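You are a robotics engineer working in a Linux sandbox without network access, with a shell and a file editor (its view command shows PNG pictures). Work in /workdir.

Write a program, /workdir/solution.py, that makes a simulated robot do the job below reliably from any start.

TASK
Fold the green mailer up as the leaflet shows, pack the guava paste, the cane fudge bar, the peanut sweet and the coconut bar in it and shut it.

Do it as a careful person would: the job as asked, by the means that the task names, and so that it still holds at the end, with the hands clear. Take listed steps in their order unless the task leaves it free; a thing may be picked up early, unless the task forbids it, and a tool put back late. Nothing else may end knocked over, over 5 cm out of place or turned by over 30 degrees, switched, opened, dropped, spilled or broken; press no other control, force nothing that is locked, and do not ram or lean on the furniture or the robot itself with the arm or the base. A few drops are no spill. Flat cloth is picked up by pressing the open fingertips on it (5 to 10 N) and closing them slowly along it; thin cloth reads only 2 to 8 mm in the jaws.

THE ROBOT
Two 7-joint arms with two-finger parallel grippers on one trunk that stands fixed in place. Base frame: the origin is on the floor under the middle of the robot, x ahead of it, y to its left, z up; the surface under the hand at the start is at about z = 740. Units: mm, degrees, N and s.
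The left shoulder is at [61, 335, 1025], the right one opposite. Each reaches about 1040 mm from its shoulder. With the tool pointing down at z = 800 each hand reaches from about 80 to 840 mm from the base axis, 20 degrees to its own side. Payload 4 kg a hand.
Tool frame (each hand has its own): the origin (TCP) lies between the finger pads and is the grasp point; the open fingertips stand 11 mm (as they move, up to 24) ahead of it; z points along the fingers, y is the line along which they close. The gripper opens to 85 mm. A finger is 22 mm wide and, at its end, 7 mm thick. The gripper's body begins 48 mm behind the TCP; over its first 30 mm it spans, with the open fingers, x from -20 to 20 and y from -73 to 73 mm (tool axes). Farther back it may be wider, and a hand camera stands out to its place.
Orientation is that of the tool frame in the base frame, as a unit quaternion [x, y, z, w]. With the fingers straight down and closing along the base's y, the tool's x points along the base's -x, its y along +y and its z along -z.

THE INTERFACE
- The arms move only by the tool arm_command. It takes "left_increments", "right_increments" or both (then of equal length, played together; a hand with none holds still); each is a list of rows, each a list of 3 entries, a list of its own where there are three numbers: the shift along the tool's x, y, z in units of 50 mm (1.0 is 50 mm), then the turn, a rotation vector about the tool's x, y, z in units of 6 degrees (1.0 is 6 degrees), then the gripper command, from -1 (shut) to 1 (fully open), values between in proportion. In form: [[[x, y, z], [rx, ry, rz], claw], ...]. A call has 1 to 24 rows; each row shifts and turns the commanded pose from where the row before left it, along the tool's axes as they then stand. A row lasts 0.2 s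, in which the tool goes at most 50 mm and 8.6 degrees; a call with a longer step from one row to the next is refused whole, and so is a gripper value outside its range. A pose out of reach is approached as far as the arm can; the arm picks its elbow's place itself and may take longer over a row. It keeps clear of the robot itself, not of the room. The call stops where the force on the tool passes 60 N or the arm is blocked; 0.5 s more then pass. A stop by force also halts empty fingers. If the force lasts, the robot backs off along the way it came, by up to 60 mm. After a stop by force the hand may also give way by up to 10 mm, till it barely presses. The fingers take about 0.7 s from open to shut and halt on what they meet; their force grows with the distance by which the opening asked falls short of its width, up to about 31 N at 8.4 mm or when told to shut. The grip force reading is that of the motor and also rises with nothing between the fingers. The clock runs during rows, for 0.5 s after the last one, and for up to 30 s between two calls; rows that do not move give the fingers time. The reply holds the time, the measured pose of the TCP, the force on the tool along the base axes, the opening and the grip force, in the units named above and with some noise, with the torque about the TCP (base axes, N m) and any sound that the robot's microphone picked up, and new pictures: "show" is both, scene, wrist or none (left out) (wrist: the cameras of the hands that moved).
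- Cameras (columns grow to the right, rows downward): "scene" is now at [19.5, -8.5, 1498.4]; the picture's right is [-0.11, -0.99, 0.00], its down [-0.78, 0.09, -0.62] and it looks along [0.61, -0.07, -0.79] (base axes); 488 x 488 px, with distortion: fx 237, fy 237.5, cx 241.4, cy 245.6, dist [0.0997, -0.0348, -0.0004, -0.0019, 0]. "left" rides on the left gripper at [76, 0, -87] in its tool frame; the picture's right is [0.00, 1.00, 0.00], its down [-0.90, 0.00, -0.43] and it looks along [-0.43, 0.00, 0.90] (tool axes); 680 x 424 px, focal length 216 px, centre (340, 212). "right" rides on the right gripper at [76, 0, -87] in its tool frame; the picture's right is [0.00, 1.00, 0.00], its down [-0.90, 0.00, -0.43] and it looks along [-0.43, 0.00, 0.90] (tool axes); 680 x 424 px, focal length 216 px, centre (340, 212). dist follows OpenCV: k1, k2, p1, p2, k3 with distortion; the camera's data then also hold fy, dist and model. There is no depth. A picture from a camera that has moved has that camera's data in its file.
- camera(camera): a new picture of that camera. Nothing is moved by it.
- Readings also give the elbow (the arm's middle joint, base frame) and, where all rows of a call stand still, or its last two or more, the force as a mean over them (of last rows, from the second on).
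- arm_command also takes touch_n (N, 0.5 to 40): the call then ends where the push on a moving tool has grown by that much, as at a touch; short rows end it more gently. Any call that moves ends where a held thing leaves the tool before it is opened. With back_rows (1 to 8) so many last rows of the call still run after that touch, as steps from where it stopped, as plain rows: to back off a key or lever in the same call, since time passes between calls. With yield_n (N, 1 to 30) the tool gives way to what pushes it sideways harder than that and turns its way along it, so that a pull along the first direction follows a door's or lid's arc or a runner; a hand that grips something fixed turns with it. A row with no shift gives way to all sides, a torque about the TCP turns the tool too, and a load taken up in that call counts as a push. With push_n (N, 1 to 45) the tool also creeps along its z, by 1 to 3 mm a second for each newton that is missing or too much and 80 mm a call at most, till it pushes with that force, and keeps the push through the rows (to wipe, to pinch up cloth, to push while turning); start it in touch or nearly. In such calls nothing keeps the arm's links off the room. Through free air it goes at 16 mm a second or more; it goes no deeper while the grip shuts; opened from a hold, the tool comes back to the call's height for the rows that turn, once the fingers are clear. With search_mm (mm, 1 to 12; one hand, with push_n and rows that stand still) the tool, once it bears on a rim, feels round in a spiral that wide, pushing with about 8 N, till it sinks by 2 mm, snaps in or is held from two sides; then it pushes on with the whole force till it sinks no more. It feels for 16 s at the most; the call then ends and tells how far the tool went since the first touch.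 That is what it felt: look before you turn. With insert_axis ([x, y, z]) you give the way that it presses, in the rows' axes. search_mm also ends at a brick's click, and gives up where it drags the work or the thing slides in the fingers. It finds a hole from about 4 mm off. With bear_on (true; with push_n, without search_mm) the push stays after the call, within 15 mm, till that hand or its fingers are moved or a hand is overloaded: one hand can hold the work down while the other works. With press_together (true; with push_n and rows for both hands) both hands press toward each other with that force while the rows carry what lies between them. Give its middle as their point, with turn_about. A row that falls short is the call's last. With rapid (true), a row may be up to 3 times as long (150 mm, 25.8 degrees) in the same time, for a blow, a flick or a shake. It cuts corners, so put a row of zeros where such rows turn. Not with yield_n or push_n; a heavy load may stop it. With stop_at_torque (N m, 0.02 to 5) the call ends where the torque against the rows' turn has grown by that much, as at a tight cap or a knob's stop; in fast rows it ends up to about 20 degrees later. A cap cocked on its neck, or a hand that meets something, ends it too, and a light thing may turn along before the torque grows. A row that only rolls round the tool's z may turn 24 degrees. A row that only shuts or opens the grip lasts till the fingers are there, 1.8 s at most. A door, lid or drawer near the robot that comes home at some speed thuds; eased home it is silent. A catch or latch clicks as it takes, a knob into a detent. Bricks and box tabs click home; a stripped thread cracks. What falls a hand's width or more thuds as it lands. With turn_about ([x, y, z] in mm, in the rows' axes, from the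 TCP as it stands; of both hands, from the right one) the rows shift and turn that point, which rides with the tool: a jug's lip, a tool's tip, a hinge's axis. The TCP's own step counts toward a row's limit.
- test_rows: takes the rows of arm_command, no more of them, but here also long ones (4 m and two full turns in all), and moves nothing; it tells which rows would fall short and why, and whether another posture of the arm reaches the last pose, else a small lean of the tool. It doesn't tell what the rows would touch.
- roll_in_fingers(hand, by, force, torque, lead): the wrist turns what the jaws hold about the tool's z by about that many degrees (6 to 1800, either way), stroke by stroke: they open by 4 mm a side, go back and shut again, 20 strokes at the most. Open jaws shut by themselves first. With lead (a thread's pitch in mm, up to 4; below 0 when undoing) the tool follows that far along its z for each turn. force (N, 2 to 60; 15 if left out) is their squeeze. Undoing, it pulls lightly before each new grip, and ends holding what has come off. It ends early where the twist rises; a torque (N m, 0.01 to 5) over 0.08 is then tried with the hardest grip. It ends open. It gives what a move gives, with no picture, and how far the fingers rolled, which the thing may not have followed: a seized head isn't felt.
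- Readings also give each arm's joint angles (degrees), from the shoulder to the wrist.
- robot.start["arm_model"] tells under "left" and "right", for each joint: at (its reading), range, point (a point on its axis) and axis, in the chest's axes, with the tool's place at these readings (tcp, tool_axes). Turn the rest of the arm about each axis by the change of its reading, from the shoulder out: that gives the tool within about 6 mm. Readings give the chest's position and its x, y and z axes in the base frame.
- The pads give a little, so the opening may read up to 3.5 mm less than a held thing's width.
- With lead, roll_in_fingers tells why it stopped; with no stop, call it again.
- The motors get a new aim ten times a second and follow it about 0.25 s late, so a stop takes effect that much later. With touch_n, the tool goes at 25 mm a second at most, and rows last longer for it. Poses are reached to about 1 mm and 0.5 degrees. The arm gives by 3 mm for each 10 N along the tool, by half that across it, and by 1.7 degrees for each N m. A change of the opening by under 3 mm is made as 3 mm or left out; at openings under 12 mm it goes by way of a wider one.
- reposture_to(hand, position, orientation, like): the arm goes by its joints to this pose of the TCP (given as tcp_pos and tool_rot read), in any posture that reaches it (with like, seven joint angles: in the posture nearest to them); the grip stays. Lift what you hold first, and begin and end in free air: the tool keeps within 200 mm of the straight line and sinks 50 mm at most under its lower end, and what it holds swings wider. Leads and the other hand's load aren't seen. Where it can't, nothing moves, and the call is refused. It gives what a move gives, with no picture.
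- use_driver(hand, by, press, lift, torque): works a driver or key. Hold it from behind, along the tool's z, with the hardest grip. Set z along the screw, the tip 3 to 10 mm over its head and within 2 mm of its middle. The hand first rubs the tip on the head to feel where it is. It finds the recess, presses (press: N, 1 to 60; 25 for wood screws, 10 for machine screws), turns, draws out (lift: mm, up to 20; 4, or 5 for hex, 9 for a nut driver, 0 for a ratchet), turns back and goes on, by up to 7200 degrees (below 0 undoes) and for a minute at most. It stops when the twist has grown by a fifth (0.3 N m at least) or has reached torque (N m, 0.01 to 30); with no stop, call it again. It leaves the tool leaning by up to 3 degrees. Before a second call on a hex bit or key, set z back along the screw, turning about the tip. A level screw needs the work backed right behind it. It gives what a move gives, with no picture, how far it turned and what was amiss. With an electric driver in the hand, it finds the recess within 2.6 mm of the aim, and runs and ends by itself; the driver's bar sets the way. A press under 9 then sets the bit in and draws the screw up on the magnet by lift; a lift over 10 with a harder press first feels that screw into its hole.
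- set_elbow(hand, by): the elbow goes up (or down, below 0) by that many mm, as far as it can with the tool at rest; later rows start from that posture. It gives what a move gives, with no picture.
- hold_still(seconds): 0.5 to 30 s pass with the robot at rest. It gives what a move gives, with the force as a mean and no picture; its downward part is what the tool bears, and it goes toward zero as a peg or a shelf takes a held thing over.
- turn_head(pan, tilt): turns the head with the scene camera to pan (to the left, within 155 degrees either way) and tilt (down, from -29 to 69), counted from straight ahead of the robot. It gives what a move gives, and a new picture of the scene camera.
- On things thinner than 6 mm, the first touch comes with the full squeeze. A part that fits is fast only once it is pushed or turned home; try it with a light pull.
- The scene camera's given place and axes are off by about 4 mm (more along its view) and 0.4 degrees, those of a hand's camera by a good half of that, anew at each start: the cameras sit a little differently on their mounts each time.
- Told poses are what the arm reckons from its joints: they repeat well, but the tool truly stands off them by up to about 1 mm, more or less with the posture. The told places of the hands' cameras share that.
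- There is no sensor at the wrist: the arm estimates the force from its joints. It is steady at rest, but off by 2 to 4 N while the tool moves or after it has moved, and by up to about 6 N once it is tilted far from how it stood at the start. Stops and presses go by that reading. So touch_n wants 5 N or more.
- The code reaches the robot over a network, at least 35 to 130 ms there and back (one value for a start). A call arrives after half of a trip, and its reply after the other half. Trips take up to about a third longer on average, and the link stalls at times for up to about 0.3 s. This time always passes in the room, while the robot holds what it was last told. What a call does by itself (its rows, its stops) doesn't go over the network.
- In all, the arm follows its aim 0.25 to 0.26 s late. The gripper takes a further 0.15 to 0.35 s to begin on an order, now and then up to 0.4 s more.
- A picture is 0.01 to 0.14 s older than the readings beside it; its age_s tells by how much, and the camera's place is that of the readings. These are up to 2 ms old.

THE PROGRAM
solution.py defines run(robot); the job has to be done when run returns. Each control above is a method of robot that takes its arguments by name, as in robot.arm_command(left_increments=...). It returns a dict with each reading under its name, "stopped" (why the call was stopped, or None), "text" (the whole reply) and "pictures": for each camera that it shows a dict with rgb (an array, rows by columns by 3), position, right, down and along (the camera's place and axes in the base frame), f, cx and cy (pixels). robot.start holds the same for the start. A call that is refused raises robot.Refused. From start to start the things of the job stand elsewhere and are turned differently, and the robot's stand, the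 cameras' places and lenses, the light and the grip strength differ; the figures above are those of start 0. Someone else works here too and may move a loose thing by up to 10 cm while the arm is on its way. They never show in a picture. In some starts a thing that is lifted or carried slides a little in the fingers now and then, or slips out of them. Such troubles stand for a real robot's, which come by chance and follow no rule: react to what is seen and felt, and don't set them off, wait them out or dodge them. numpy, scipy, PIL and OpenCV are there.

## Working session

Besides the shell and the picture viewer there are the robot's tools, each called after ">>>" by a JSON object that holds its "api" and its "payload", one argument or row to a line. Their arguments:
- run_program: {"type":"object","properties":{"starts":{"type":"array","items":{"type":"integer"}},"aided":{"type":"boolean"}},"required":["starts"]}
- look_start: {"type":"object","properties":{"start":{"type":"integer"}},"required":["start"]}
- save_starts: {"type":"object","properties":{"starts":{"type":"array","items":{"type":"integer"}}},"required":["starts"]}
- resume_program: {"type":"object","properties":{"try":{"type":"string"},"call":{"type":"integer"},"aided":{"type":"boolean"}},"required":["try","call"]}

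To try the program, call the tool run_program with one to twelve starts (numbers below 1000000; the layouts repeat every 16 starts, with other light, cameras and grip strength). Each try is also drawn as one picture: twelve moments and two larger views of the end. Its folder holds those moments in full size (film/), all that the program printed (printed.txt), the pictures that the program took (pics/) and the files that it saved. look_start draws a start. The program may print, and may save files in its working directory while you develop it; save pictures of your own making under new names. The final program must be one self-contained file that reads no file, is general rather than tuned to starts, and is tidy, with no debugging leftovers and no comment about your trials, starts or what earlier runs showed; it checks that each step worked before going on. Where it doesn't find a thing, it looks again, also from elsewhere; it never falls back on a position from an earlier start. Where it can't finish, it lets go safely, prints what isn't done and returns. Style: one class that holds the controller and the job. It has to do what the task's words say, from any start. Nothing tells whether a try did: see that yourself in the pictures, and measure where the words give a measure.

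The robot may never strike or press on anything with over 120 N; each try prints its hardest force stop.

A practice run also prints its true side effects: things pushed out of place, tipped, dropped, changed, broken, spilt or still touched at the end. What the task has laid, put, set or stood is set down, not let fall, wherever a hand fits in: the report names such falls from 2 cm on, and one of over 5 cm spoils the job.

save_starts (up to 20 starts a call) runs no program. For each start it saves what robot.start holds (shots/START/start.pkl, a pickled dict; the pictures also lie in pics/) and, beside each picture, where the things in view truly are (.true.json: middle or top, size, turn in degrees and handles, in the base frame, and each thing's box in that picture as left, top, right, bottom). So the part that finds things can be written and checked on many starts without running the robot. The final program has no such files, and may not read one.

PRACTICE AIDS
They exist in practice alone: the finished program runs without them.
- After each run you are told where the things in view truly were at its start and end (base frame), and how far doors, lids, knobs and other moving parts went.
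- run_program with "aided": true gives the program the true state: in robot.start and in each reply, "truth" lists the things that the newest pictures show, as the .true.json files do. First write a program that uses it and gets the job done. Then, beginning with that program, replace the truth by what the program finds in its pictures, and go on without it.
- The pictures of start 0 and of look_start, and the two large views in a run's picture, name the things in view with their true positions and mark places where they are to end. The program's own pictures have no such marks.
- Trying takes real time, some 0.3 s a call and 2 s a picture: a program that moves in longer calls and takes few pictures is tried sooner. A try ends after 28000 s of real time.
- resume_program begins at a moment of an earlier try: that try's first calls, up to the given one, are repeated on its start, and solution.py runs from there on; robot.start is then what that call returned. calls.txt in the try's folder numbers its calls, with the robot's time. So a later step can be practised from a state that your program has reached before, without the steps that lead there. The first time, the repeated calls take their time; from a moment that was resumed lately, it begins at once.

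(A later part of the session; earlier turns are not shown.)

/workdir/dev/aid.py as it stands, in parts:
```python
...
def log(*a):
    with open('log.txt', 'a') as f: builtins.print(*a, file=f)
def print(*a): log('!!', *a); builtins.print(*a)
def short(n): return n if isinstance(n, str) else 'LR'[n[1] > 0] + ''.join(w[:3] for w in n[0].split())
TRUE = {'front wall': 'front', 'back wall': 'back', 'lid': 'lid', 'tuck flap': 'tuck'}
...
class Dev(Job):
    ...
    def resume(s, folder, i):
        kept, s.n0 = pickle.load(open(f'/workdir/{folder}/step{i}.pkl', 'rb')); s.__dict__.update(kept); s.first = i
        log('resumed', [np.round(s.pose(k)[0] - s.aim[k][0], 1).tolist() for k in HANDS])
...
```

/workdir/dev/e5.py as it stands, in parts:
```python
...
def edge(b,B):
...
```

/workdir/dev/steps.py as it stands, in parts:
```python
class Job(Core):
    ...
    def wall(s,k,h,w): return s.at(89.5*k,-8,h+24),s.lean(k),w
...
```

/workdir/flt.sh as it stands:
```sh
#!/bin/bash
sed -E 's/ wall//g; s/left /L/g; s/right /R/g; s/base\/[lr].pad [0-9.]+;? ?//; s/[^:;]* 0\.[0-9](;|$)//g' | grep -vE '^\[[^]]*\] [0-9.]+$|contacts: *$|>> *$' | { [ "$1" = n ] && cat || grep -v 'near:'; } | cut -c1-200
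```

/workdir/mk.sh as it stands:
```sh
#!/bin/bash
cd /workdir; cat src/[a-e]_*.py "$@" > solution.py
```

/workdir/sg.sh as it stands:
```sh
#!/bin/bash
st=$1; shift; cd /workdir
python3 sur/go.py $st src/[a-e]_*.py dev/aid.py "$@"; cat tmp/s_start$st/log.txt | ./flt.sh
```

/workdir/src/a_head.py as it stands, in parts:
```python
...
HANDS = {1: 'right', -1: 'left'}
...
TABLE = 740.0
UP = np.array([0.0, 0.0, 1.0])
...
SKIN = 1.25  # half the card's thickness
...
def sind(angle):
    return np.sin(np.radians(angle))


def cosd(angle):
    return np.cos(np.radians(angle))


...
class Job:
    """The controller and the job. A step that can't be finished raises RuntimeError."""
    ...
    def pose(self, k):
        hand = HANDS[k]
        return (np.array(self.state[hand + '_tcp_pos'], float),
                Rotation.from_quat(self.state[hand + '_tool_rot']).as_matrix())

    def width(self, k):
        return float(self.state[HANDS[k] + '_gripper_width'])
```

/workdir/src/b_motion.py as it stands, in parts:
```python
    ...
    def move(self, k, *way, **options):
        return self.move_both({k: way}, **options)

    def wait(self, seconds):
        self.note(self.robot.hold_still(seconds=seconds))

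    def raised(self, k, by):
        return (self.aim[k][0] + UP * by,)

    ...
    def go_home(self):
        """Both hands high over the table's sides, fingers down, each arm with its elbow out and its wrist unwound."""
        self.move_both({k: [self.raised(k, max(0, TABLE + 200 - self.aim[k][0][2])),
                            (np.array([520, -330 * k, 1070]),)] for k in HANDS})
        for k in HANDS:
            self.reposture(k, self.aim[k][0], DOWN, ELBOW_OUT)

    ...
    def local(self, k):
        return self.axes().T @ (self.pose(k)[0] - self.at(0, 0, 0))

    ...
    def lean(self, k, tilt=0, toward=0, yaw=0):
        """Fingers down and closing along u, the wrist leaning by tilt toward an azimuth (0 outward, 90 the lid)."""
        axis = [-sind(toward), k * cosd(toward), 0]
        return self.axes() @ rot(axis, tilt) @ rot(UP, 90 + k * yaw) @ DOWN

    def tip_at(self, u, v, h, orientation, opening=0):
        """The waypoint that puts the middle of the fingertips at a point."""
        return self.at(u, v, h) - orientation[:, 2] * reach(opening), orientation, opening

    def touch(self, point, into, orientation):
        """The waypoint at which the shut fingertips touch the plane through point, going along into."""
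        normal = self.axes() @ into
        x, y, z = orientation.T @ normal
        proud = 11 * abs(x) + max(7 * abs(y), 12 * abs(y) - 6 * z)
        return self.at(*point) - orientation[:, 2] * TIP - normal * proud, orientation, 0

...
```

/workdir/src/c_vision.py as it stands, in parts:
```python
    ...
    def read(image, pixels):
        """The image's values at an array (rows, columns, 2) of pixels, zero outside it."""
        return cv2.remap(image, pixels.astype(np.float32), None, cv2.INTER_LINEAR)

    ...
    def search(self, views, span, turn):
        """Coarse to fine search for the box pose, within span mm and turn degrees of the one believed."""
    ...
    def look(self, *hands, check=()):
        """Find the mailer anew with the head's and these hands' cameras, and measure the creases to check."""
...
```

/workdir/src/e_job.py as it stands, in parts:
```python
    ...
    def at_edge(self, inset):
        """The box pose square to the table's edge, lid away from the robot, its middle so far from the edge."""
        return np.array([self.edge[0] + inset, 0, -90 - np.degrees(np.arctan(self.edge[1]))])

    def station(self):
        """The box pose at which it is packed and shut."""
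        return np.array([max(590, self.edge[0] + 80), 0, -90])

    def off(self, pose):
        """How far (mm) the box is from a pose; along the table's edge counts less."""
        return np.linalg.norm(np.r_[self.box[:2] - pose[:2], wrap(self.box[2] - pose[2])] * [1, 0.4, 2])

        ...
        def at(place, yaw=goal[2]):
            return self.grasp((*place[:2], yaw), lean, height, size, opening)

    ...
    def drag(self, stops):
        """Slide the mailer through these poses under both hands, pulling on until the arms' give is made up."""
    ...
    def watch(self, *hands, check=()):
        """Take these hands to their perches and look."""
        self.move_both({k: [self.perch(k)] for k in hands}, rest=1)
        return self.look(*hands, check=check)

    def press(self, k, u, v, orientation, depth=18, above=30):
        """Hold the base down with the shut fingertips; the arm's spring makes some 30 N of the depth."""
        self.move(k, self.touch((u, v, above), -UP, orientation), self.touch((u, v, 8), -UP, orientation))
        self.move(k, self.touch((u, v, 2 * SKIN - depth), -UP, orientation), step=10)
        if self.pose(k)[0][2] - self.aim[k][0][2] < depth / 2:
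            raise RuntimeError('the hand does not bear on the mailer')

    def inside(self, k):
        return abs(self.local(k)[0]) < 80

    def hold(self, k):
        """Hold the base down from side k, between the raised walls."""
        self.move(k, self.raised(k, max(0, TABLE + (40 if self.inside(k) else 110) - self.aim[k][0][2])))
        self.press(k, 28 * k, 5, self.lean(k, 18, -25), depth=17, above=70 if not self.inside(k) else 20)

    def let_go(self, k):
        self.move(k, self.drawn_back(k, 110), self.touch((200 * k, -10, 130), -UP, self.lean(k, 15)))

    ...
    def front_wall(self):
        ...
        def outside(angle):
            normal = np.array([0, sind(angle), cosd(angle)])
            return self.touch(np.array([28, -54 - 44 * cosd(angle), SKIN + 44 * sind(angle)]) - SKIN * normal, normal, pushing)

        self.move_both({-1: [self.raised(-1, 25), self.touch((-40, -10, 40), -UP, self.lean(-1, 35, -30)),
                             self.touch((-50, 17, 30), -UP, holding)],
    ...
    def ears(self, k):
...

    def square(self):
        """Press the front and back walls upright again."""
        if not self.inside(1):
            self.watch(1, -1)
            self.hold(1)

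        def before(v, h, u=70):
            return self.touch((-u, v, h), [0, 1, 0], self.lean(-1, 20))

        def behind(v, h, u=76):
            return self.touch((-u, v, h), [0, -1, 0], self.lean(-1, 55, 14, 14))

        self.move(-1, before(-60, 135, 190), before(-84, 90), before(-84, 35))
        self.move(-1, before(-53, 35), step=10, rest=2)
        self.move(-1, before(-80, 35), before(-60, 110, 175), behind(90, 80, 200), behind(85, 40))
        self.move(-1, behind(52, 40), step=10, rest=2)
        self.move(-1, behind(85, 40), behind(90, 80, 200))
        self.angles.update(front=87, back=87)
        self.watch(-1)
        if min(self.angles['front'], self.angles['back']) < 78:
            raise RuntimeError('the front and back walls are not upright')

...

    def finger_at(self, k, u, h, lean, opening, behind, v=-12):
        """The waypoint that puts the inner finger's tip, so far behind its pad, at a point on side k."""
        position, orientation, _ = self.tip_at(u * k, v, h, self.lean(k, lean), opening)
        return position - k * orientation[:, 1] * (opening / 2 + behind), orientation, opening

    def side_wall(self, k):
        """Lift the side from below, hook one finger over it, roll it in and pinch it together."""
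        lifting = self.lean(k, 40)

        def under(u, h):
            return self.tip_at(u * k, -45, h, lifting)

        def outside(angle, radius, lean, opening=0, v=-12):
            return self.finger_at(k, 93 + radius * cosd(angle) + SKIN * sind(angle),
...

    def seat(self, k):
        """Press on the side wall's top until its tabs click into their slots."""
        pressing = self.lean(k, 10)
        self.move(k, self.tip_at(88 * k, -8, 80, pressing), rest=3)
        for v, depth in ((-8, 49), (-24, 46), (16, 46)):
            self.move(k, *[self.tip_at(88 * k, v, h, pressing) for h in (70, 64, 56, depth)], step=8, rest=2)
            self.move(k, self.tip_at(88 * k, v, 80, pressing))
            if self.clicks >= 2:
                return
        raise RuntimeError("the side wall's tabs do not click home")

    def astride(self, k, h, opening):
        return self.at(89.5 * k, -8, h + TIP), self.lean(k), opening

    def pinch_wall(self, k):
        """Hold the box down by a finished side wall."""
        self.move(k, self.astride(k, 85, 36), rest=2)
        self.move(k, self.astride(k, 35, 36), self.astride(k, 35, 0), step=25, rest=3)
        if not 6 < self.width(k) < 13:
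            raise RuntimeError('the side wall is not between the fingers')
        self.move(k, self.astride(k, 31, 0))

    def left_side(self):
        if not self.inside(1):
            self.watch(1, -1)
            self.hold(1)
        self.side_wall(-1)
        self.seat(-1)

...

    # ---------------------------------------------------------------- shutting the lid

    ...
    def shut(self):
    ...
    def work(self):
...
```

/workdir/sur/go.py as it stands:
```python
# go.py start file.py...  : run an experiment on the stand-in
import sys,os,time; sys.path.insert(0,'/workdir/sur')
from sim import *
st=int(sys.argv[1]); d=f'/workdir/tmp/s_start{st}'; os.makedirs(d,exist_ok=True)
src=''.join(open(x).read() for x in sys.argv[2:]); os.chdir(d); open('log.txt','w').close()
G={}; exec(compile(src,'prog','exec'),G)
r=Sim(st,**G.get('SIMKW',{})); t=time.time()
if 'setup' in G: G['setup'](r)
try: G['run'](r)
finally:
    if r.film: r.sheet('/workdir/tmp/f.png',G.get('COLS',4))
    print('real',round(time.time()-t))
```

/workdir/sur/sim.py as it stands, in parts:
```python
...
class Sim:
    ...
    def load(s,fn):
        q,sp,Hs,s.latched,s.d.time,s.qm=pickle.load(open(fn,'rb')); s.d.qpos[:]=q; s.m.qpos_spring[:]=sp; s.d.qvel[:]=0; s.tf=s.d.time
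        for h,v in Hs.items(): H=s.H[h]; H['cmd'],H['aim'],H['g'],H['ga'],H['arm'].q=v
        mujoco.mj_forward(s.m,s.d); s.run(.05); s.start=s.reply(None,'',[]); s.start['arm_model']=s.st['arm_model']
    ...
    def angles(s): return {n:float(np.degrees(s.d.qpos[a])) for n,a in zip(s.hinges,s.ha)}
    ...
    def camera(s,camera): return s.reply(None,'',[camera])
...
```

```bash
cd /workdir && sed -n 150,260p sur/sim.py | grep -n -i 'near\|close' | cut -c1-300; cat tmp/p2.py; cat > tmp/p4.py <<'E'
GIVE_UP=True
def plan(j): j.last=9; j.work()
E
python3 sur/go.py 10 src/[a-e]_*.py dev/aid.py tmp/p4.py; awk '/== step 3/{p=1} p' tmp/s_start10/log.txt | ./flt.sh n | cut -c1-170 | grep -B1 -E 'press|hold|square|== step|look' | head -90
```

```text
12:        if s.close: o['text']+='\nnear: '+'; '.join(f'{k} {v:.0f}' for k,v in s.close.items())
13:        s.touch={}; s.warn=[]; s.close={}
25:        rows={h:v for h,v in(('left',left_increments),('right',right_increments)) if v}; stop=None; F0={h:s.H[h]['F'].copy() for h in rows}; worst={}; near=1e9; gap=(20,'')
37:                        if P[0]>s.edge-r_ and P[2]<745+r_: s.warn.append(f'{h} arm near table')
38:            near=min(near,*[segdist(a,b,c,e)-r1-r2 for a,b,r1 in s.H['left']['arm'].caps() for c,e,r2 in s.H['right']['arm'].caps()])
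52:        if near<25: s.warn.append(f'arms {near:.0f}mm apart')
61:            if g<5.9: k=m.geom(A[i]).name+'/'+m.geom(B[j]).name; s.close[k]=min(g,s.close.get(k,9))
GIVE_UP=True
def plan(j):
    T0=j.raw.truth(); j.work()
    log('END',*[f"{t['name'][:5]}{t['centre']}{t['yaw']}" for t in j.raw.truth() if 'centre' in t])
Not done: moving the box back from the edge; packing the sweets; shutting the lid
real 50
== step 3 raising the front call 78 t=89.5
--
    >> near: l.plug/Llid wing -0
[press:876] 93.4 L e=-2,0,14 F=-5,0,24
--
    >> near: l.plug/Llid wing 1
[press:876] 119.7 L e=-2,0,15 F=-5,0,25
  look front_wall#9 457.4,-1.9,-89.4 err -0.5,0.3,0.1 front=84/84 gw 0.83,0.000
== step 4 turning the Rears in call 93 t=122.1
--
    >> near: r.alink/Rfront ear 5
  look ears#10 457.4,-2.3,-89.4 err -0.4,-0.2,0.1 Rfroear=90/89 Rbacear=90/89 gw 0.83,0.000
== step 5 turning the Lears in call 104 t=142.0
    >> near: r.bcoupler/Rfront ear 1; r.bcoupler/Rback ear 5
[press:876] 146.8 R e=2,0,15 F=5,0,25
    >> near: r.bcoupler/Rfront ear -0; r.bcoupler/Rback ear 0
  look ears#11 457.1,-0.4,-89.5 err -0.5,0.7,-0.0 gw 0.82,0.000
--
    >> near: r.bcoupler/Rfront ear 0; r.bcoupler/Rback ear 4
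  look ears#12 457.2,-0.2,-89.5 err -0.3,0.8,0.0 Lfroear=90/90 Lbacear=90/89 gw 0.81,0.000
== step 6 squaring thes call 122 t=167.6
--
    >> near: r.bcoupler/Rfront ear -0; r.bcoupler/Rback ear 0
  look square#13 457.0,-0.1,-89.4 err -0.3,0.9,0.0 gw 0.81,0.000
== step 7 sliding the box out call 130 t=178.0
--
    >> near: r.bcoupler/Rfront ear -0; r.bcoupler/Rback ear 4
[press:876] 180.3 L e=-0,0,9 F=-1,0,15
--
    >> near: r.bcoupler/Rfront ear -0; r.bcoupler/Rback ear 4
  look overhang#14 428.7,-0.5,-89.8 err -0.1,1.0,0.0 gw 0.82,0.000
    >> near: r.bcoupler/Rfront ear 3
[press:876] 186.3 R e=2,0,15 F=5,0,26
== step 8 rolling the Lside in call 143 t=186.3
--
    >> near: r.bcoupler/Rfront ear 1; r.bcoupler/Rback ear 5
== step 9 rolling the Rside in call 156 t=206.4
--
[pinch_wall:1087] 209.5 L e=0,-0,4 F=0,-0,6 w=8.6/31N
  look right_side#15 429.9,-0.6,-90.3 err 1.1,0.7,-0.5 gw 0.89,0.000
```

```bash
cd /workdir && sed -n 204,212p sur/sim.py | cut -c1-400; cat > tmp/p4.py <<'E'
GIVE_UP=True
def setup(r): r.load('/workdir/tmp/sim4_10.pkl')
def hold(self,k):
    U,L,T=map(float,os.environ['H'].split(','))
    self.move(k, self.raised(k, max(0, TABLE + (40 if self.inside(k) else 110) - self.aim[k][0][2])))
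    self.press(k, U * k, 5, self.lean(k, L, T), depth=17, above=70 if not self.inside(k) else 20)
Job.hold=hold
def plan(j): j.resume('tmp/keep10',4); j.last=8; j.hold(-1); j.work()
E
mkdir -p tmp/keep10; cp tmp/s_start10/step*.pkl tmp/keep10/; cp tmp/s_start10/sim4.pkl tmp/sim4_10.pkl; sed -i 's/if g<5.9:/if g<NEAR-.1:/; s/min(g,s.close.get(k,9))/min(g,s.close.get(k,99))/' sur/sim.py; grep -n 'mj_geomDistance' sur/sim.py | cut -c1-300
```

```text
    def clear(s):
        m=s.m
        if not hasattr(s,'cg'): s.cg=([i for i in range(m.ngeom) if m.geom(i).name[1:2]=='.' and m.geom(i).name[3:] not in('pad','back')],[i for i in range(m.ngeom) if m.geom(i).name in(*PARTS,*SWEETS,'table')])
        X=s.d.geom_xpos; rb=m.geom_rbound; A,B=map(np.array,s.cg)
        for i,j in zip(*np.nonzero(np.linalg.norm(X[A][:,None]-X[B],axis=2)-rb[A][:,None]-rb[B]<.006)):
            g=mujoco.mj_geomDistance(m,s.d,A[i],B[j],.006,None)*1000
            if g<5.9: k=m.geom(A[i]).name+'/'+m.geom(B[j]).name; s.close[k]=min(g,s.close.get(k,9))
    def handgap(s):
        if not hasattr(s,'hg'): s.hg=[[i for i in range(s.m.ngeom) if s.m.geom(i).name.startswith(x)] for x in('l.','r.')]
209:            g=mujoco.mj_geomDistance(m,s.d,A[i],B[j],.006,None)*1000
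217:                    best=min(best,(mujoco.mj_geomDistance(s.m,s.d,i,j,.02,None)*1000,s.m.geom(i).name+'/'+s.m.geom(j).name))
```

```bash
cd /workdir && sed -i 's/-rb\[B\]<.006))/-rb[B]<NEAR*1e-3))/; s/A\[i\],B\[j\],.006,None/A[i],B[j],NEAR*1e-3,None/; s/^TH=2.5/TH=2.5; NEAR=float(os.environ.get("NEAR",6))/' sur/sim.py; export OMP_NUM_THREADS=1; cat > tmp/nr.py <<'E'
import sys,re
st=None; D={}
for l in open(sys.argv[1]):
    if l.startswith('== step'): st=l.split()[2]; D[st]={}
    elif 'near:' in l:
        for x in l.split('near:')[1].split(';'):
            k,v=x.strip().rsplit(' ',1)
            if re.search(sys.argv[2] if len(sys.argv)>2 else '.',k) and st: D[st][k]=min(D[st].get(k,99),float(v))
    elif re.search('apart|hands|UNREACH|Trouble|Trace',l) and st: D[st][l.strip()[:90]]=-1
for s,d in D.items(): print(s,'; '.join(f"{k.replace('right ','R').replace('left ','L')} {v:.0f}" for k,v in d.items()))
E
for H in 28,18,-25 16,18,-25 18,14,-30; do (H=$H NEAR=15 python3 sur/go.py 10 src/[a-e]_*.py dev/aid.py tmp/p4.py >/dev/null; echo "#### $H"; python3 tmp/nr.py tmp/s_start10/log.txt 'r\..*right (front|back) ear|l\..*left (front|back) ear|lid|front wall' | cut -c1-900); done
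```

```text
#### 28,18,-25
4 r.alink/Rback ear 0; r.afollower/Rback ear 12; r.blink/Rback ear 7; l.plug/lid 1; l.plug/Llid wing 0; l.wrist/lid 15; r.adriver/Rlid wing 10; r.acoupler/Rlid wing 7; r.plug/Rlid wing 7; r.alink/Rfront ear 0; r.blink/Rfront ear 7; r.acoupler/Rfront ear 12; r.afollower/Rfront ear 0; r.bfollower/Rfront ear 0; r.bfollower/Rback ear 11; r.alink/front wall 0; r.blink/front wall 0; r.bfollower/front wall 14
5 r.bcoupler/Rfront ear 0; r.bcoupler/Rback ear 0; r.bfollower/Rfront ear 0; r.bfollower/Rback ear 0; l.blink/Lback ear 9; l.bfollower/Lback ear 12; r.plug/lid 2; r.plug/Rlid wing 0; l.bdriver/Llid wing 12; l.bcoupler/Llid wing 9; l.plug/Llid wing 8; l.alink/Lback ear 7; l.blink/Lfront ear 5; l.alink/Lfront ear 6; l.afollower/Lfront ear 11; l.bcoupler/Lfront ear 12; l.bfollower/Lfront ear 0; l.afollower/Lback ear 12; l.alink/front wall 0; l.blink/front wall 0; l.afollower/front wall 0; l.bfollower/front wall 14
6 r.bcoupler/Rfront ear 0; r.bcoupler/Rback ear 0; r.bfollower/Rfront ear 0; r.bfollower/Rback ear 0; l.alink/front wall 13; l.alink/Lfront ear 14; l.afollower/front wall 12; l.afollower/Lfront ear 13; l.bcoupler/Llid wing -0; l.blink/Llid wing 1; l.palm/Llid wing 9; l.bdriver/Llid wing 3; l.bfollower/Llid wing 0; l.alink/Llid wing 14; l.afollower/Llid wing 15; r.plug/lid 2; r.plug/Rlid wing 4
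7 r.bcoupler/Rfront ear 0; r.bcoupler/Rback ear 0; r.bfollower/Rfront ear 0; r.bfollower/Rback ear 13
8 r.bcoupler/Rfront ear 0; r.bcoupler/Rback ear 0; r.bfollower/Rfront ear 0; r.bfollower/Rback ear 0; >> WARN hands 0mm apart l.bcoupler/r.adriver -1; r.plug/lid 0; l.alink/Lfront ear 0; l.afollower/Lfront ear 0; >> WARN hands 7mm apart l.bcoupler/r.adriver -1; l.plug/lid 0; l.plug/Llid wing 0; r.plug/Rlid wing 0; l.alink/Lback ear 11; l.afollower/Lback ear 12; >> WARN hands 0mm apart l.bcoupler/r.acoupler -1; l.blink/Lfront ear 0; l.bfollower/Lfront ear 5; l.blink/Lback ear 11; l.bfollower/Lback ear 12
#### 16,18,-25
4 >> WARN hands 5mm apart l.bdriver/r.adriver -1; r.alink/Rback ear 9; r.afollower/Rback ear 12; r.blink/Rback ear 7; l.plug/lid 0; l.plug/Llid wing 11; l.wrist/lid 15; r.adriver/Rlid wing 10; r.acoupler/Rlid wing 0; r.plug/Rlid wing 7; >> WARN hands 0mm apart l.bdriver/r.acoupler -1; r.alink/Rfront ear 0; r.blink/Rfront ear 0; r.acoupler/Rfront ear 12; r.afollower/Rfront ear 7; r.bfollower/Rfront ear 12; r.bfollower/Rback ear 11; r.alink/front wall 0; r.blink/front wall 0; r.bfollower/front wall 14
5 r.bcoupler/Rfront ear 0; r.bdriver/Rfront ear 12; r.bcoupler/Rback ear 0; >> WARN hands 6mm apart l.bdriver/r.adriver -1; l.blink/Lback ear 9; l.bfollower/Lback ear 12; r.plug/lid 0; r.plug/Rlid wing 12; l.bdriver/Llid wing 12; l.bcoupler/Llid wing 9; l.plug/Llid wing 0; l.alink/Lback ear 0; >> WARN Lj5 limit; hands 0mm apart l.bdriver/r.adriver -1; l.blink/Lfront ear 0; l.alink/Lfront ear 7; l.afollower/Lfront ear 0; l.bcoupler/Lfront ear 12; l.bfollower/Lfront ear 0; l.afollower/Lback ear 12; l.alink/front wall 8; l.blink/front wall 0; l.afollower/front wall 14
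6 r.bdriver/Rfront ear 13; r.bcoupler/Rfront ear 0; r.bcoupler/Rback ear 0; l.alink/front wall 13; l.alink/Lfront ear 14; l.afollower/front wall 12; l.afollower/Lfront ear 13; l.bcoupler/Llid wing -0; l.blink/Llid wing 0; l.palm/Llid wing 9; l.bdriver/Llid wing 3; l.bfollower/Llid wing 0; l.alink/Llid wing 15; l.afollower/Llid wing 15; r.plug/lid 0; r.plug/Rlid wing 12
7 r.bdriver/Rfront ear 13; r.bcoupler/Rfront ear 0; r.bcoupler/Rback ear 0
8 r.bdriver/Rfront ear 0; r.bcoupler/Rfront ear 0; r.bcoupler/Rback ear 0; >> WARN hands 0mm apart l.bcoupler/r.adriver -1; >> WARN hands -0mm apart l.bcoupler/r.adriver -1; r.plug/lid 0; l.plug/lid 0; l.plug/Llid wing 12; l.alink/Lfront ear 0; l.afollower/Lfront ear 6; l.alink/Lback ear 11; >> WARN hands 0mm apart l.bcoupler/r.acoupler -1; l.afollower/Lback ear 13; l.blink/Lfront ear 0; l.bfollower/Lfront ear 5; >> WARN click, click left; hands 4mm apart l.bdriver/r.adriver -1; l.blink/Lback ear 12; l.bfollower/Lback ear 13
#### 18,14,-30
4 >> WARN hands 0mm apart l.bcoupler/r.acoupler -1; r.alink/Rback ear 9; r.afollower/Rback ear 12; r.blink/Rback ear 7; l.plug/lid -0; l.wrist/lid 14; r.adriver/Rlid wing 10; r.acoupler/Rlid wing 0; r.plug/Rlid wing 7; r.alink/Rfront ear 5; r.blink/Rfront ear 0; r.acoupler/Rfront ear 12; r.afollower/Rfront ear 0; r.bfollower/Rfront ear 12; r.bfollower/Rback ear 11; r.alink/front wall 0; r.blink/front wall 9; r.bfollower/front wall 14
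5 r.bcoupler/Rfront ear 0; >> WARN hands 0mm apart l.bcoupler/r.acoupler -1; l.blink/Lback ear 9; l.bfollower/Lback ear 12; r.plug/lid 1; l.bdriver/Llid wing 12; l.bcoupler/Llid wing 9; l.plug/Llid wing 7; l.alink/Lback ear 7; r.bcoupler/Rback ear 0; >> WARN hands 0mm apart l.bcoupler/r.adriver -1; l.blink/Lfront ear 0; l.alink/Lfront ear 7; l.afollower/Lfront ear 12; l.bcoupler/Lfront ear 12; l.bfollower/Lfront ear 0; l.afollower/Lback ear 12; l.alink/front wall 8; l.blink/front wall 10; l.afollower/front wall 0
6 r.bcoupler/Rfront ear 0; l.alink/front wall 0; l.alink/Lfront ear 14; l.afollower/front wall 12; l.afollower/Lfront ear 0; l.bcoupler/Llid wing -0; l.blink/Llid wing 1; l.palm/Llid wing 9; l.bdriver/Llid wing 3; l.bfollower/Llid wing 0; l.alink/Llid wing 14; l.afollower/Llid wing 15; r.plug/lid 0
7 r.bcoupler/Rfront ear 12
8 r.bcoupler/Rfront ear 0; >> WARN hands 0mm apart l.bfollower/r.acoupler -1; >> WARN hands -0mm apart l.bcoupler/r.adriver -1; r.plug/lid 0; l.alink/Lfront ear 0; l.afollower/Lfront ear 0; l.plug/lid 12; l.plug/Llid wing 12; l.alink/Lback ear 12; l.blink/Lfront ear 6; l.bfollower/Lfront ear 5; >> WARN click, click left; hands 0mm apart l.bcoupler/r.adriver -1; l.afollower/Lback ear 14; l.blink/Lback ear 12; l.bfollower/Lback ear 14; >> WARN hands 11mm apart l.bcoupler/r.adriver -1
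```

```bash
cd /workdir && cat > tmp/p5.py <<'E'
GIVE_UP=True
_mb=Dev.move_both
def mb(s,*a,**k):
    r=_mb(s,*a,**k)
    if getattr(s,'trace',0):
        s.robot.truth={}
        for c in s.trace: s.robot.camera(camera=c)
        T=s.robot.truth; b=T.get('green mailer')
        log('      T',b and (b['centre'][:2],b['yaw']),*[f"{short(TRUE[n[13:]])}={t['now']:.0f}" for n,t in sorted(T.items()) if 'now' in t and abs(t['now'])>3], 'R',s.local(1).round(1).tolist(),'L',s.local(-1).round(1).tolist())
    return r
Dev.move_both=mb
E
cat > tmp/p6.py <<'E'
def plan(j):
    j.resume('runs/026_start74',6); j.last=7; j.trace=('scene','right'); j.move(1,(None,)); j.work()
E
./mk.sh dev/aid.py tmp/p5.py tmp/p6.py; sed -n 120,125p runs/026_start74/calls.txt
```

```text
120 228.4 s arm_command
121 230.2 s arm_command
122 230.3 s camera
123 230.4 s camera
124 233.6 s arm_command
125 235.3 s arm_command
```

>>> {"api": "resume_program", "payload": {
  "try": "026_start74",
  "call": 123,
  "aided": true
}}

```text
start 74: the program ran to its end; ended at 260 s after 58 calls; force stops 0; side effects: sweet box is still touched; picture: runs/027_start74/film.png
truly, at the start (base frame, mm): green mailer middle [569.0, -45.0, 741.0], turned -87.0 degrees; guava paste middle [524.0, 336.0, 750.0], turned -89.0 degrees; green mailer inside top [573.0, -44.0, 743.0], turned -87.0 degrees; cane fudge bar middle [772.0, 323.0, 750.0], turned -90.0 degrees; peanut sweet middle [505.0, -361.0, 749.0], turned 149.0 degrees; coconut bar middle [772.0, -266.0, 749.0], turned 136.0 degrees; green mailer right front ear middle [494.0, -163.0, 741.0], turned to -0.0 degrees (shut 90.0, open 0.0); green mailer left front ear middle [482.0, 64.0, 741.0], turned to -0.0 degrees (shut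 90.0, open 0.0); green mailer front wall middle [487.0, -49.0, 741.0], turned to 0.0 degrees (shut 90.0, open 0.0); green mailer left inner wall middle [559.0, 142.0, 741.0], turned to 0.0 degrees (shut 90.0, open 0.0); green mailer left wall top middle [561.0, 110.0, 741.0], turned to 0.0 degrees (shut 90.0, open 0.0); green mailer right outer wall middle [576.0, -167.0, 741.0], turned to -0.0 degrees (shut 90.0, open 0.0); green mailer right wall top middle [578.0, -199.0, 741.0], turned to 0.0 degrees (shut 90.0, open 0.0); green mailer left outer wall middle [563.0, 78.0, 741.0], turned to -0.0 degrees (shut 90.0, open 0.0); green mailer right inner wall middle [580.0, -231.0, 741.0], turned to 0.0 degrees (shut 90.0, open 0.0); green mailer right back ear middle [657.0, -154.0, 741.0], turned to 0.0 degrees (shut 90.0, open 0.0)
truly, at the end (base frame, mm): green mailer middle [434.0, 0.0, 741.0], turned -90.0 degrees; guava paste middle [524.0, 336.0, 750.0], turned -89.0 degrees; green mailer inside top [438.0, 0.0, 743.0], turned -90.0 degrees; cane fudge bar middle [710.0, 320.0, 750.0], turned -90.0 degrees; peanut sweet middle [505.0, -361.0, 749.0], turned 149.0 degrees; coconut bar middle [772.0, -266.0, 749.0], turned 136.0 degrees; green mailer right back ear middle [466.0, -89.0, 771.0], turned to 91.4 degrees (shut 90.0, open 0.0); green mailer back wall middle [491.0, 0.0, 771.0], turned to 85.3 degrees (shut 90.0, open 0.0); green mailer right front ear middle [394.0, -88.0, 775.0], turned to 92.3 degrees (shut 90.0, open 0.0); green mailer front wall middle [372.0, 1.0, 769.0], turned to 72.6 degrees (shut 90.0, open 0.0); green mailer right outer wall middle [434.0, -122.0, 742.0], turned to 0.0 degrees (shut 90.0, open 0.0); green mailer lid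 middle [497.0, 0.0, 852.0], turned to 0.0 degrees (shut 90.0, open 0.0); green mailer right wall top middle [434.0, -154.0, 742.0], turned to 0.1 degrees (shut 90.0, open 0.0); green mailer right lid wing middle [494.0, -103.0, 852.0], turned to 8.1 degrees (shut 90.0, open 0.0); green mailer left back ear middle [467.0, 90.0, 771.0], turned to 91.3 degrees (shut 90.0, open 0.0); green mailer left lid wing middle [497.0, 103.0, 852.0], turned to 1.1 degrees (shut 90.0, open 0.0)
truly, parts that move: green mailer right front ear turns from 90 (shut) to 0 (open) degrees: -0 at the start, -25.1 to 172 on the way, 92.3 at the end; green mailer left front ear turns from 90 (shut) to 0 (open) degrees: -0 at the start, -25.1 to 170.8 on the way, 93.1 at the end; green mailer front wall turns from 90 (shut) to 0 (open) degrees: 0 at the start, -2.7 to 145.3 on the way, 72.6 at the end; green mailer left inner wall turns from 90 (shut) to 0 (open) degrees: 0 at the start, 0 to 0 on the way, -0 at the end; green mailer left wall top turns from 90 (shut) to 0 (open) degrees: 0 at the start, 0 to 0.4 on the way, 0.4 at the end; green mailer right outer wall turns from 90 (shut) to 0 (open) degrees: -0 at the start, -0 to 0.1 on the way, 0 at the end; green mailer right wall top turns from 90 (shut) to 0 (open) degrees: 0 at the start, 0 to 0.1 on the way, 0.1 at the end; green mailer left outer wall turns from 90 (shut) to 0 (open) degrees: -0 at the start, -0 to -0 on the way, -0 at the end
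Not done: rolling the left side in; rolling the right side in; moving the box back from the edge; packing the sweets; shutting the lid
```

```bash
cd /workdir && cut -c1-210 runs/027_start74/log.txt
```

```text
resumed [[0.1, -0.2, 14.6], [0.5, 1.3, -0.6]]
[mb:1368] 231.2 R e=0,0,15 F=7,-6,30
      T ([460.0, 3.0], -90.0) back=77 front=77 Lbacear=91 Lfroear=93 Rbacear=92 Rfroear=94 Rwin=8 R [37.2, 3.8, 26.5] L [-222.3, 50.1, 157.8]
== step 6 squaring the walls call 126 t=231.2
[mb:1368] 233.5
      T ([460.0, 3.0], -90.0) back=77 front=77 Lbacear=91 Lfroear=93 Rbacear=92 Rfroear=94 Rwin=8 R [37.2, 3.8, 26.5] L [-79.7, -94.5, 56.7]
[mb:1368] 235.4
      T ([464.0, 3.0], -93.0) back=77 front=82 Lbacear=91 Lfroear=93 Rbacear=91 Rfroear=94 R [37.3, 6.6, 26.7] L [-79.1, -65.4, 57.1]
[mb:1368] 238.8
      T ([464.0, 3.0], -93.0) back=79 front=81 Lbacear=91 Rbacear=91 Rfroear=94 R [37.3, 6.5, 26.8] L [-96.0, 102.3, 53.0]
[mb:1368] 240.7 L e=-3,5,0 F=-2,8,-2
      T ([462.0, 4.0], -91.0) back=92 front=80 Lbacear=91 Lfroear=93 Rbacear=91 Rfroear=94 R [36.4, 5.5, 26.6] L [-98.1, 73.8, 54.1]
[mb:1368] 243.2
      T ([462.0, 4.0], -91.0) back=88 front=79 Lbacear=91 Lfroear=93 Rbacear=91 Rfroear=94 Rwin=8 R [36.4, 5.5, 26.6] L [-219.3, 106.9, 92.7]
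[mb:1368] 246.1
      T ([462.0, 4.0], -91.0) back=88 front=79 Lbacear=91 Lfroear=93 Rbacear=91 Rfroear=94 Rwin=8 R [36.4, 5.5, 26.6] L [-221.9, 51.2, 158.2]
  look square#0 461.4,3.4,-91.7 err -0.6,-0.6,-0.7 gw 0.82,0.003
== step 7 sliding the box out call 146 t=246.1
[mb:1368] 247.9
      T ([462.0, 4.0], -91.0) back=88 front=79 Lbacear=91 Rbacear=91 Rfroear=94 R [37.1, 4.0, 26.6] L [-171.0, 10.9, 84.1]
[mb:1368] 249.2
      T ([462.0, 4.0], -91.0) back=88 front=79 Lbacear=91 Lfroear=93 Rbacear=91 Rfroear=94 R [37.1, 4.1, 26.6] L [-146.1, 14.3, 32.0]
[mb:1368] 250.3 L e=-1,0,8 F=-4,-5,16
      T ([462.0, 4.0], -91.0) back=88 front=79 Lbacear=91 Lfroear=93 Rbacear=91 Rfroear=94 R [37.1, 4.1, 26.7] L [-146.2, 14.4, 25.2]
[mb:1368] 251.6 R e=-1,12,15 F=1,8,24 L e=-3,10,8 F=-3,9,15
      T ([445.0, 2.0], -90.0) back=86 front=74 Lbacear=91 Lfroear=93 Rbacear=91 Rfroear=93 R [40.0, -14.1, 26.8] L [-145.0, -10.6, 25.3]
[mb:1368] 252.5 R e=-1,13,15 F=2,10,26 L e=-4,9,8 F=-4,8,16
      T ([435.0, 1.0], -90.0) back=85 front=73 Lbacear=91 Lfroear=93 Rbacear=91 Rfroear=92 R [41.9, -25.2, 27.1] L [-143.2, -21.4, 25.4]
[mb:1368] 253.4 R e=-0,0,15 F=6,-5,30 L e=-0,0,8 F=-2,-4,20
      T ([435.0, 1.0], -90.0) back=85 front=73 Lbacear=91 Lfroear=93 Rbacear=91 Rfroear=92 R [41.9, -24.7, 26.7] L [-143.3, -21.1, 25.1]
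[mb:1368] 254.9
      T ([435.0, 1.0], -90.0) back=85 front=73 Lbacear=91 Rbacear=91 Rfroear=92 R [37.7, 5.3, 26.7] L [-181.9, 15.2, 85.0]
[mb:1368] 256.4
      T ([435.0, 1.0], -90.0) back=85 front=73 Lbacear=91 Rbacear=91 Rfroear=92 Rwin=8 R [37.6, 5.3, 26.7] L [-222.5, 51.0, 158.2]
  look overhang#1 433.8,1.0,-90.5 err -1.2,0.0,-0.5 gw 0.82,0.003
[mb:1368] 257.6
      T ([434.0, 0.0], -90.0) back=85 front=73 Lbacear=91 Rbacear=91 Rfroear=92 Rwin=8 R [39.4, 1.7, 39.0] L [-221.8, 46.4, 157.8]
[mb:1368] 258.9
      T ([434.0, 0.0], -90.0) back=85 front=73 Lbacear=91 Rbacear=91 Rfroear=92 Rwin=8 R [35.5, 2.0, 33.8] L [-221.8, 46.3, 157.8]
[mb:1368] 260.2 R e=1,0,15 F=8,-7,30
      T ([434.0, 0.0], -90.0) back=85 front=73 Lbacear=91 Rbacear=91 Rfroear=92 Rwin=8 R [35.4, 2.2, 26.6] L [-221.7, 45.9, 158.1]
!! Not done: rolling the left side in; rolling the right side in; moving the box back from the edge; packing the sweets; shutting the lid
```

```bash
cd /workdir && cp -r src tmp/src_026 && python3 - <<'E'
p='/workdir/src/e_job.py'; s=open(p).read()
def rep(a,b,new):
    global s
    i=s.index(a); j=s.index(b,i); s=s[:i]+new+s[j:]
rep("    def hold(self, k):","    def let_go(",'''    def hold(self, k, aside=True):
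        """Hold the base down between the walls: aside, to leave the other hand room, or else clear of the ears."""
        u, orientation = (28, self.lean(k, 18, -25)) if aside else (14, self.lean(k, 11, -45))
        self.move(k, self.raised(k, max(0, TABLE + (40 if self.inside(k) else 110) - self.aim[k][0][2])))
        self.press(k, u * k, 5, orientation, depth=17, above=20 if self.inside(k) else 70)

''')
rep("    def square(self):","    def finger_at(",'''    def upright(self):
        """Whether the front and back walls stand so that a side wall passes over their ears."""
        return self.angles['front'] > 83 and self.angles['back'] > 80

    def square(self):
        """Press the front and back walls upright again."""
        def before(v, h, u=70):
            return self.touch((-u, v, h), [0, 1, 0], self.lean(-1, 20))

        def behind(v, h, u=76):
            return self.touch((-u, v, h), [0, -1, 0], self.lean(-1, 55, 14, 14))

        if not self.inside(1):
            self.watch(1, -1)
        for beyond in (0, 2, 4):
            self.hold(1, aside=False)
            self.move(-1, before(-60, 135, 190), before(-84, 90), before(-84, 35))
            self.move(-1, before(-53 + beyond, 35), step=10, rest=2)
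            self.move(-1, before(-80, 35), before(-60, 110, 175), behind(90, 80, 200), behind(85, 40))
            self.move(-1, behind(52 - beyond, 40), step=10, rest=2)
            self.move(-1, behind(85, 40), behind(90, 80, 200))
            self.angles.update(front=87, back=87)
            self.watch(-1)
            if self.upright():
                return
        raise RuntimeError('the front and back walls are not upright')

    def overhangs(self, k):
        """Whether a finger fits under the front corner of the flat side k, clear of the table's edge."""
        x, y, _ = self.at(225 * k, -45, 0)
        return 17 < self.edge[0] + self.edge[1] * y - x < 34

    def overhang(self):
        """Slide the box out until the front corners of its flat sides overhang the table's edge."""
        if not self.inside(1):
            self.square()
        for _ in range(5):
            if not self.upright():
                self.square()
            elif all(map(self.overhangs, HANDS)):
                return
            else:
                self.hold(1, aside=False)
                self.move(-1, self.touch((-160, 10, 60), -UP, self.lean(-1, 25)))
                self.press(-1, -135, 14, self.lean(-1, 25), depth=10)
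                self.drag([self.at_edge(17)])
                self.move(-1, self.raised(-1, 15), self.touch((-170, 14, 60), -UP, self.lean(-1, 25)))
                self.watch(-1)
        raise RuntimeError("the box does not slide to the table's edge")

''')
rep("    def side_wall(self, k):","    def seat(",'''    def lift_side(self, k):
        """Lift the flat side from below and hook one finger over it."""
        def under(u, h):
            return self.tip_at(u * k, -45, h, self.lean(k, 40))

        def outside(angle, radius, lean, opening=0, v=-12):
            return self.finger_at(k, 93 + radius * cosd(angle) + SKIN * sind(angle),
                                  SKIN + radius * sind(angle) - SKIN * cosd(angle), lean, opening, 7, v)

        def over(angle, radius, lean):
            return self.finger_at(k, 93 - radius * sind(angle), 59 + radius * cosd(angle), lean, 48, 7)

        if not self.overhangs(k):
            raise RuntimeError("the side does not overhang the table's edge")
        self.move(k, under(250, 70), under(243, 14), step=30)
        self.move(k, under(240, -12), under(224, -28), step=10)
        self.move(k, under(204, -28), under(200, 15), outside(20, 102, 40, v=-38), outside(35, 102, 40, v=-28),
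                  outside(50, 104, 40, v=-20), outside(65, 107, 45), outside(80, 109, 48), outside(90, 109, 50), step=15)
        self.move(k, outside(90, 109, 50, 48), step=9, rest=2)
        self.move(k, over(15, 49, 46), over(30, 47, 39), over(45, 45, 31), over(60, 43, 22), over(75, 42, 14), step=10)

    def right_up(self, k):
        """Raise a side that has sprung half open with one finger, the other finger standing over its inner wall."""
        def outside(angle, lean, opening=80, away=0):
            radius = 50 + away
            return self.finger_at(k, 93 + radius * cosd(angle) + SKIN * sind(angle),
                                  SKIN + radius * sind(angle) - SKIN * cosd(angle), lean, opening, -opening)

        self.move(k, self.tip_at(215 * k, -12, 110, self.lean(k, 50), 80), outside(14, 55, away=35))
        self.move(k, outside(22, 55), outside(40, 55), outside(60, 50), outside(75, 46), outside(90, 42), step=12)
        self.move(k, outside(90, 36, 64), outside(88, 28, 52), self.finger_at(k, 56, 66, 16, 48, 0), step=8, turn=4)

    def side_wall(self, k):
        """Raise side k, roll its inner wall in, pinch the two together and seat them."""
        def within(u, h, opening, lean=0):
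            return self.finger_at(k, u, h, lean, opening, 0)

        self.clicks = 0
        if self.angles['outer', k] < 25:
            self.lift_side(k)
        else:
            self.right_up(k)
        self.angles.update({(name, k): 90 for name in ('outer', 'top', 'inner')})
        self.move(k, within(56, 59, 48, 8), within(56, 48, 48, 4), step=10)
        self.move(k, within(55, 35, 44), within(56, 23, 41), step=6, rest=1)
        self.move(k, within(62, 16, 34), within(69, 12, 26), step=4, rest=2)
        if self.pose(k)[0][2] - self.aim[k][0][2] > 9:
            raise RuntimeError('the inner wall is caught')
        self.move(k, within(77, 11, 18), step=4, rest=2)
        self.move(k, within(89.5, 10, 0), step=5, rest=4)
        for _ in range(6):
            if self.width(k) < 11.5:
                break
            self.wait(1)
        if not 6 < self.width(k) < 11.5:
            raise RuntimeError('the side wall does not close')
        self.move(k, (None, None, 44), rest=4)
        self.move(k, self.raised(k, 72))
        self.seat(k)

''')
rep("    def left_side(self):","    # ---------------------------------------------------------------- shutting",'''    def move_box(self, goal):
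        """Move the box to a pose by its pinched left wall."""
        self.move(-1, self.astride(-1, 40, 0))
        self.box = goal
        self.move(-1, self.astride(-1, 40, 0), self.astride(-1, 34, 0), step=25)

    def side_stands(self, k):
        """With both hands clear, whether side k stays up by itself, as it does only once its tabs are home."""
        self.watch(1, -1, check=[('outer', k)])
        if self.angles['outer', k] < 25:
            self.angles.update({(name, k): 0 for name in ('outer', 'top', 'inner')})
        return self.angles['outer', k] >= 80

    def left_side(self):
        if not self.inside(1):
            if self.side_stands(-1):
                return
            self.square()
            if not self.angles['outer', -1]:
                self.overhang()
        self.hold(1)
        self.side_wall(-1)

    def right_side(self):
        if not self.inside(1) and self.side_stands(1):
            return
        self.pinch_wall(-1)
        if self.inside(1):
            self.let_go(1)
        self.watch(1)
        if not self.angles['outer', 1] and not self.overhangs(1):
            self.move_box(self.at_edge(19))
            self.move(-1, self.astride(-1, 31, 0))
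            self.look(1)
        self.side_wall(1)

    def carry_in(self):
        """Move the box from the table's edge to where it is packed and shut."""
        if self.grip[-1] > 0 or self.width(-1) < 6:
            self.watch(1, -1)
            self.pinch_wall(-1)
        self.move(1, self.raised(1, 40), self.tip_at(260, -10, 140, self.lean(1, 15)))
        self.move_box(self.station())
        self.move(-1, self.astride(-1, 34, 40), rest=4)
        self.move(-1, self.astride(-1, 130, 40), self.tip_at(-230, -20, 130, self.lean(-1), 40))
        self.go_home()
        self.watch(1, -1)
        if self.off(self.station()) > 20:
            raise RuntimeError('the box is not where it was to go')

''')
s=s.replace('''            return self.touch(np.array([28, -54 - 44 * cosd(angle), SKIN + 44 * sind(angle)]) - SKIN * normal, normal, pushing)

''','''            point = np.array([28, -54 - 44 * cosd(angle), SKIN + 44 * sind(angle)]) - SKIN * normal
            return self.touch(point, normal, pushing)

        if not self.inside(-1):
            self.watch(1, -1)
''')
s=s.replace("right_up(","raise_side(")
open(p,'w').write(s)
E
cat > tmp/p4.py <<'E'
def setup(r): r.load('/workdir/tmp/sim4_10.pkl')
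_pos=Job.lift_side
def ls(s,k):
    _pos(s,k)
    if os.environ.get('FAIL') and k not in s.failed:
        s.failed.append(k); s.angles.update({(name, k): 90 for name in ('outer', 'top', 'inner')})
        s.move(k,s.finger_at(k,56,59,8,48,0),s.finger_at(k,56,48,4,48,0),s.finger_at(k,55,35,0,44,0),s.finger_at(k,56,23,0,41,0),step=10); raise RuntimeError('forced')
Job.lift_side=ls
def plan(j): j.failed=[]; j.resume('tmp/keep10',4); j.last=10; j.work()
E
FAIL=1 ./sg.sh 10 tmp/p4.py | awk '/real|Trouble|Not done/ || /== step 6/{p=1} p' | cut -c1-180 | head -120
```

```text
Trouble in rolling the left side in: forced
Trouble in rolling the right side in: forced
Not done: packing the sweets; shutting the lid
real 41
resumed [[-0.0, 0.0, -0.0], [0.1, 0.8, 14.9]]
== step 4 turning the Rears in call 93 t=122.2
    >> contacts: r.back/Rback ear 3.6
    >> contacts: r.back/Rfront ear 3.5
  look ears#0 457.4,-1.7,-89.5 err -0.4,0.4,0.0 Rfroear=90/89 Rbacear=90/89 gw 0.83,0.000
== step 5 turning the Lears in call 104 t=142.1
[press:876] 146.9 R e=2,0,15 F=5,0,26
  look ears#1 457.1,-0.3,-89.6 err -0.5,0.8,-0.1 gw 0.82,0.000
    >> contacts: l.back/Lback ear 2.5
    >> contacts: l.back/Lfront ear 3.5;
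    >> WARN Lj5 limit
    >> WARN Lj5 limit
    >> WARN Lj5 limit
    >> WARN Lj5 limit
  look ears#2 457.2,0.1,-89.5 err -0.3,1.1,0.0 Lfroear=90/89 Lbacear=90/89 gw 0.81,0.000
== step 6 squaring thes call 122 t=167.7
[press:876] 170.0 R e=0,0,16 F=0,0,27
    >> WARN Lj5 limit
  look square#3 456.7,-0.0,-89.5 err -0.7,1.3,-0.0 gw 0.76,0.000
== step 7 sliding the box out call 133 t=180.4
[press:876] 182.5 R e=0,0,16 F=0,0,27
[press:876] 184.8 L e=-0,-0,9 F=-1,0,15
[drag:826] 185.7 R e=0,3,16 F=1,9,27 L e=-0,1,8 F=-1,4,14
[drag:831] 186.2 R e=1,4,16 F=1,11,27 L e=-0,2,8 F=-1,4,14
[drag:832] 186.7 R e=0,0,16 F=0,0,27 L e=-0,0,8 F=-1,0,14
    >> WARN Lj5 limit
  look overhang#4 428.2,-0.7,-89.1 err -0.3,1.1,-0.0 gw 0.75,0.000
== step 8 rolling the Lside in call 146 t=188.7
[press:876] 191.0 R e=2,0,15 F=5,0,26
    >> contacts: l.back/Linner 2.3
[lift_side:1063] 199.2 L w=45.4/-8N
[lift_side:1064] 201.1 L w=45.7/-7N
    >> WARN hands 0mm apart l.bcoupler/r.acoupler
[ls:1428] 202.6 L w=38.7/-7N
!! Trouble in rolling the Lside in: forced
   TRUE green[428.5, -1.3, 741.1]-89.2 guava[524.0, 336.0, 750.0]-89.0 cane [717.0, 330.0, 750.0]-90.0 peanu[505.0, -361.0, 749.0]149.0 cocon[772.0, -266.0, 749.0]136.0 front=87 ba
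    >> WARN hands 4mm apart l.bcoupler/r.adriver
[withdraw:195] 203.9 R e=-0,0,0 F=0,-0,25 L w=58.5/-8N
    >> WARN Lj5 limit; hands 11mm apart l.bcoupler/r.adriver
[withdraw:197] 205.2 R e=-0,-1,-15 F=0,0,0 L w=58.4/-8N
    >> WARN Lj5 limit
[go_home:187] 207.3 R e=-1,-2,-13 F=0,0,0 L w=58.4/-8N
  look side_stands#5 427.8,-7.9,-88.3 err -1.1,0.9,0.2 Lout=50/46 Ltop=90/52 Linn=90/19 gw 0.98,0.000
  look square#6 427.9,-8.0,-88.4 err -1.0,0.8,0.1 Ltop=90/52 Linn=90/19 gw 0.98,0.000
[press:876] 217.2 R e=0,0,16 F=0,0,27
    >> contacts: l.link/Linner 6.0
  look square#7 430.4,-4.3,-89.3 err 1.8,4.4,-1.0 Ltop=90/52 Linn=90/19 gw 0.75,0.000
[press:876] 229.9 R e=2,0,15 F=5,0,26
[raise_side:1073] 231.6 L w=78.1/-9N
[raise_side:1074] 234.1 L w=78.4/-8N
[raise_side:1075] 235.8 L w=45.4/-8N
[side_wall:1088] 236.5 L w=45.8/-7N
    >> WARN hands 0mm apart l.bcoupler/r.acoupler
[side_wall:1089] 237.8 L w=38.7/-7N
    >> WARN hands 7mm apart l.bcoupler/r.adriver
[side_wall:1090] 239.3 L w=23.5/-6N
    >> WARN hands 9mm apart l.bdriver/r.adriver
[side_wall:1093] 240.4 L w=15.5/-6N
    >> WARN click, click left
[side_wall:1094] 241.7 L w=7.7/31N
    >> WARN hands 0mm apart l.bcoupler/r.acoupler
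[side_wall:1101] 243.0 L w=41.4/-8N
[side_wall:1102] 243.7 L w=41.4/-8N
[seat:1110] 246.7 L e=-0,-0,11 F=-0,-0,18
== step 9 rolling the Rside in call 198 t=247.2
[pinch_wall:1121] 248.3 L w=33.3/-8N
[pinch_wall:1122] 249.8 L w=8.5/31N
[pinch_wall:1125] 250.3 L e=1,0,4 F=4,1,6 w=8.5/31N
  look right_side#8 429.7,-4.7,-90.3 err 2.3,1.1,-0.9 gw 0.89,0.000
    >> contacts: r.back/Rinner 1.7
[lift_side:1063] 261.1 R w=45.4/-8N
[lift_side:1064] 263.0 R w=45.7/-7N
[ls:1428] 264.5 R w=38.7/-7N
!! Trouble in rolling the Rside in: forced
   TRUE green[427.8, -5.0, 741.2]-89.3 guava[524.0, 336.0, 750.0]-89.0 cane [717.0, 330.0, 750.0]-90.0 peanu[505.0, -361.0, 749.0]149.0 cocon[772.0, -266.0, 749.0]136.0 front=87 ba
[withdraw:195] 265.8 R w=58.6/-8N L w=27.7/-8N
[withdraw:197] 267.1 R w=58.4/-8N L w=27.7/-8N
[go_home:187] 269.2 R w=58.4/-8N L w=27.7/-8N
  look side_stands#9 427.8,3.7,-90.3 err -0.4,1.2,-0.4 Rout=50/47 Rtop=90/54 Rinn=90/16 gw 0.98,0.000
[pinch_wall:1121] 276.8 L w=33.3/-8N
[pinch_wall:1122] 278.3 L w=8.6/31N
[pinch_wall:1125] 278.8 L e=-0,-0,4 F=-0,-0,6 w=8.6/31N
  look right_side#10 427.8,2.1,-90.0 err 0.2,-0.8,0.3 Rtop=90/54 Rinn=90/16 gw 0.90,0.000
[raise_side:1073] 281.2 R w=78.1/-9N
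[raise_side:1074] 283.7 R w=78.4/-8N
[raise_side:1075] 285.4 R w=45.6/-8N
[side_wall:1088] 286.1 R w=45.6/-8N
[side_wall:1089] 287.4 R w=38.7/-7N
[side_wall:1090] 288.9 R w=23.9/-5N
[side_wall:1093] 290.0 R w=15.8/-5N
    >> WARN click, click right
[side_wall:1094] 291.3 R w=7.7/31N
[side_wall:1101] 292.6 R w=41.4/-8N
[side_wall:1102] 293.3 R w=41.4/-8N
[seat:1110] 296.3 R e=0,-0,11 F=0,-0,18
== step 10 moving the box back from the edge call 242 t=296.8
[move_box:1129] 298.6 L w=8.5/31N
[move_box:1131] 300.5 L w=8.5/31N
[carry_in:1170] 301.8 L w=37.3/-8N
[carry_in:1171] 303.5 L w=37.3/-8N
[go_home:187] 305.0 L w=37.3/-8N
  look carry_in#11 588.9,-0.0,-90.2 err -0.7,0.5,-0.0 gw 0.98,0.000
!! Not done: packing the sweets; shutting the lid
```

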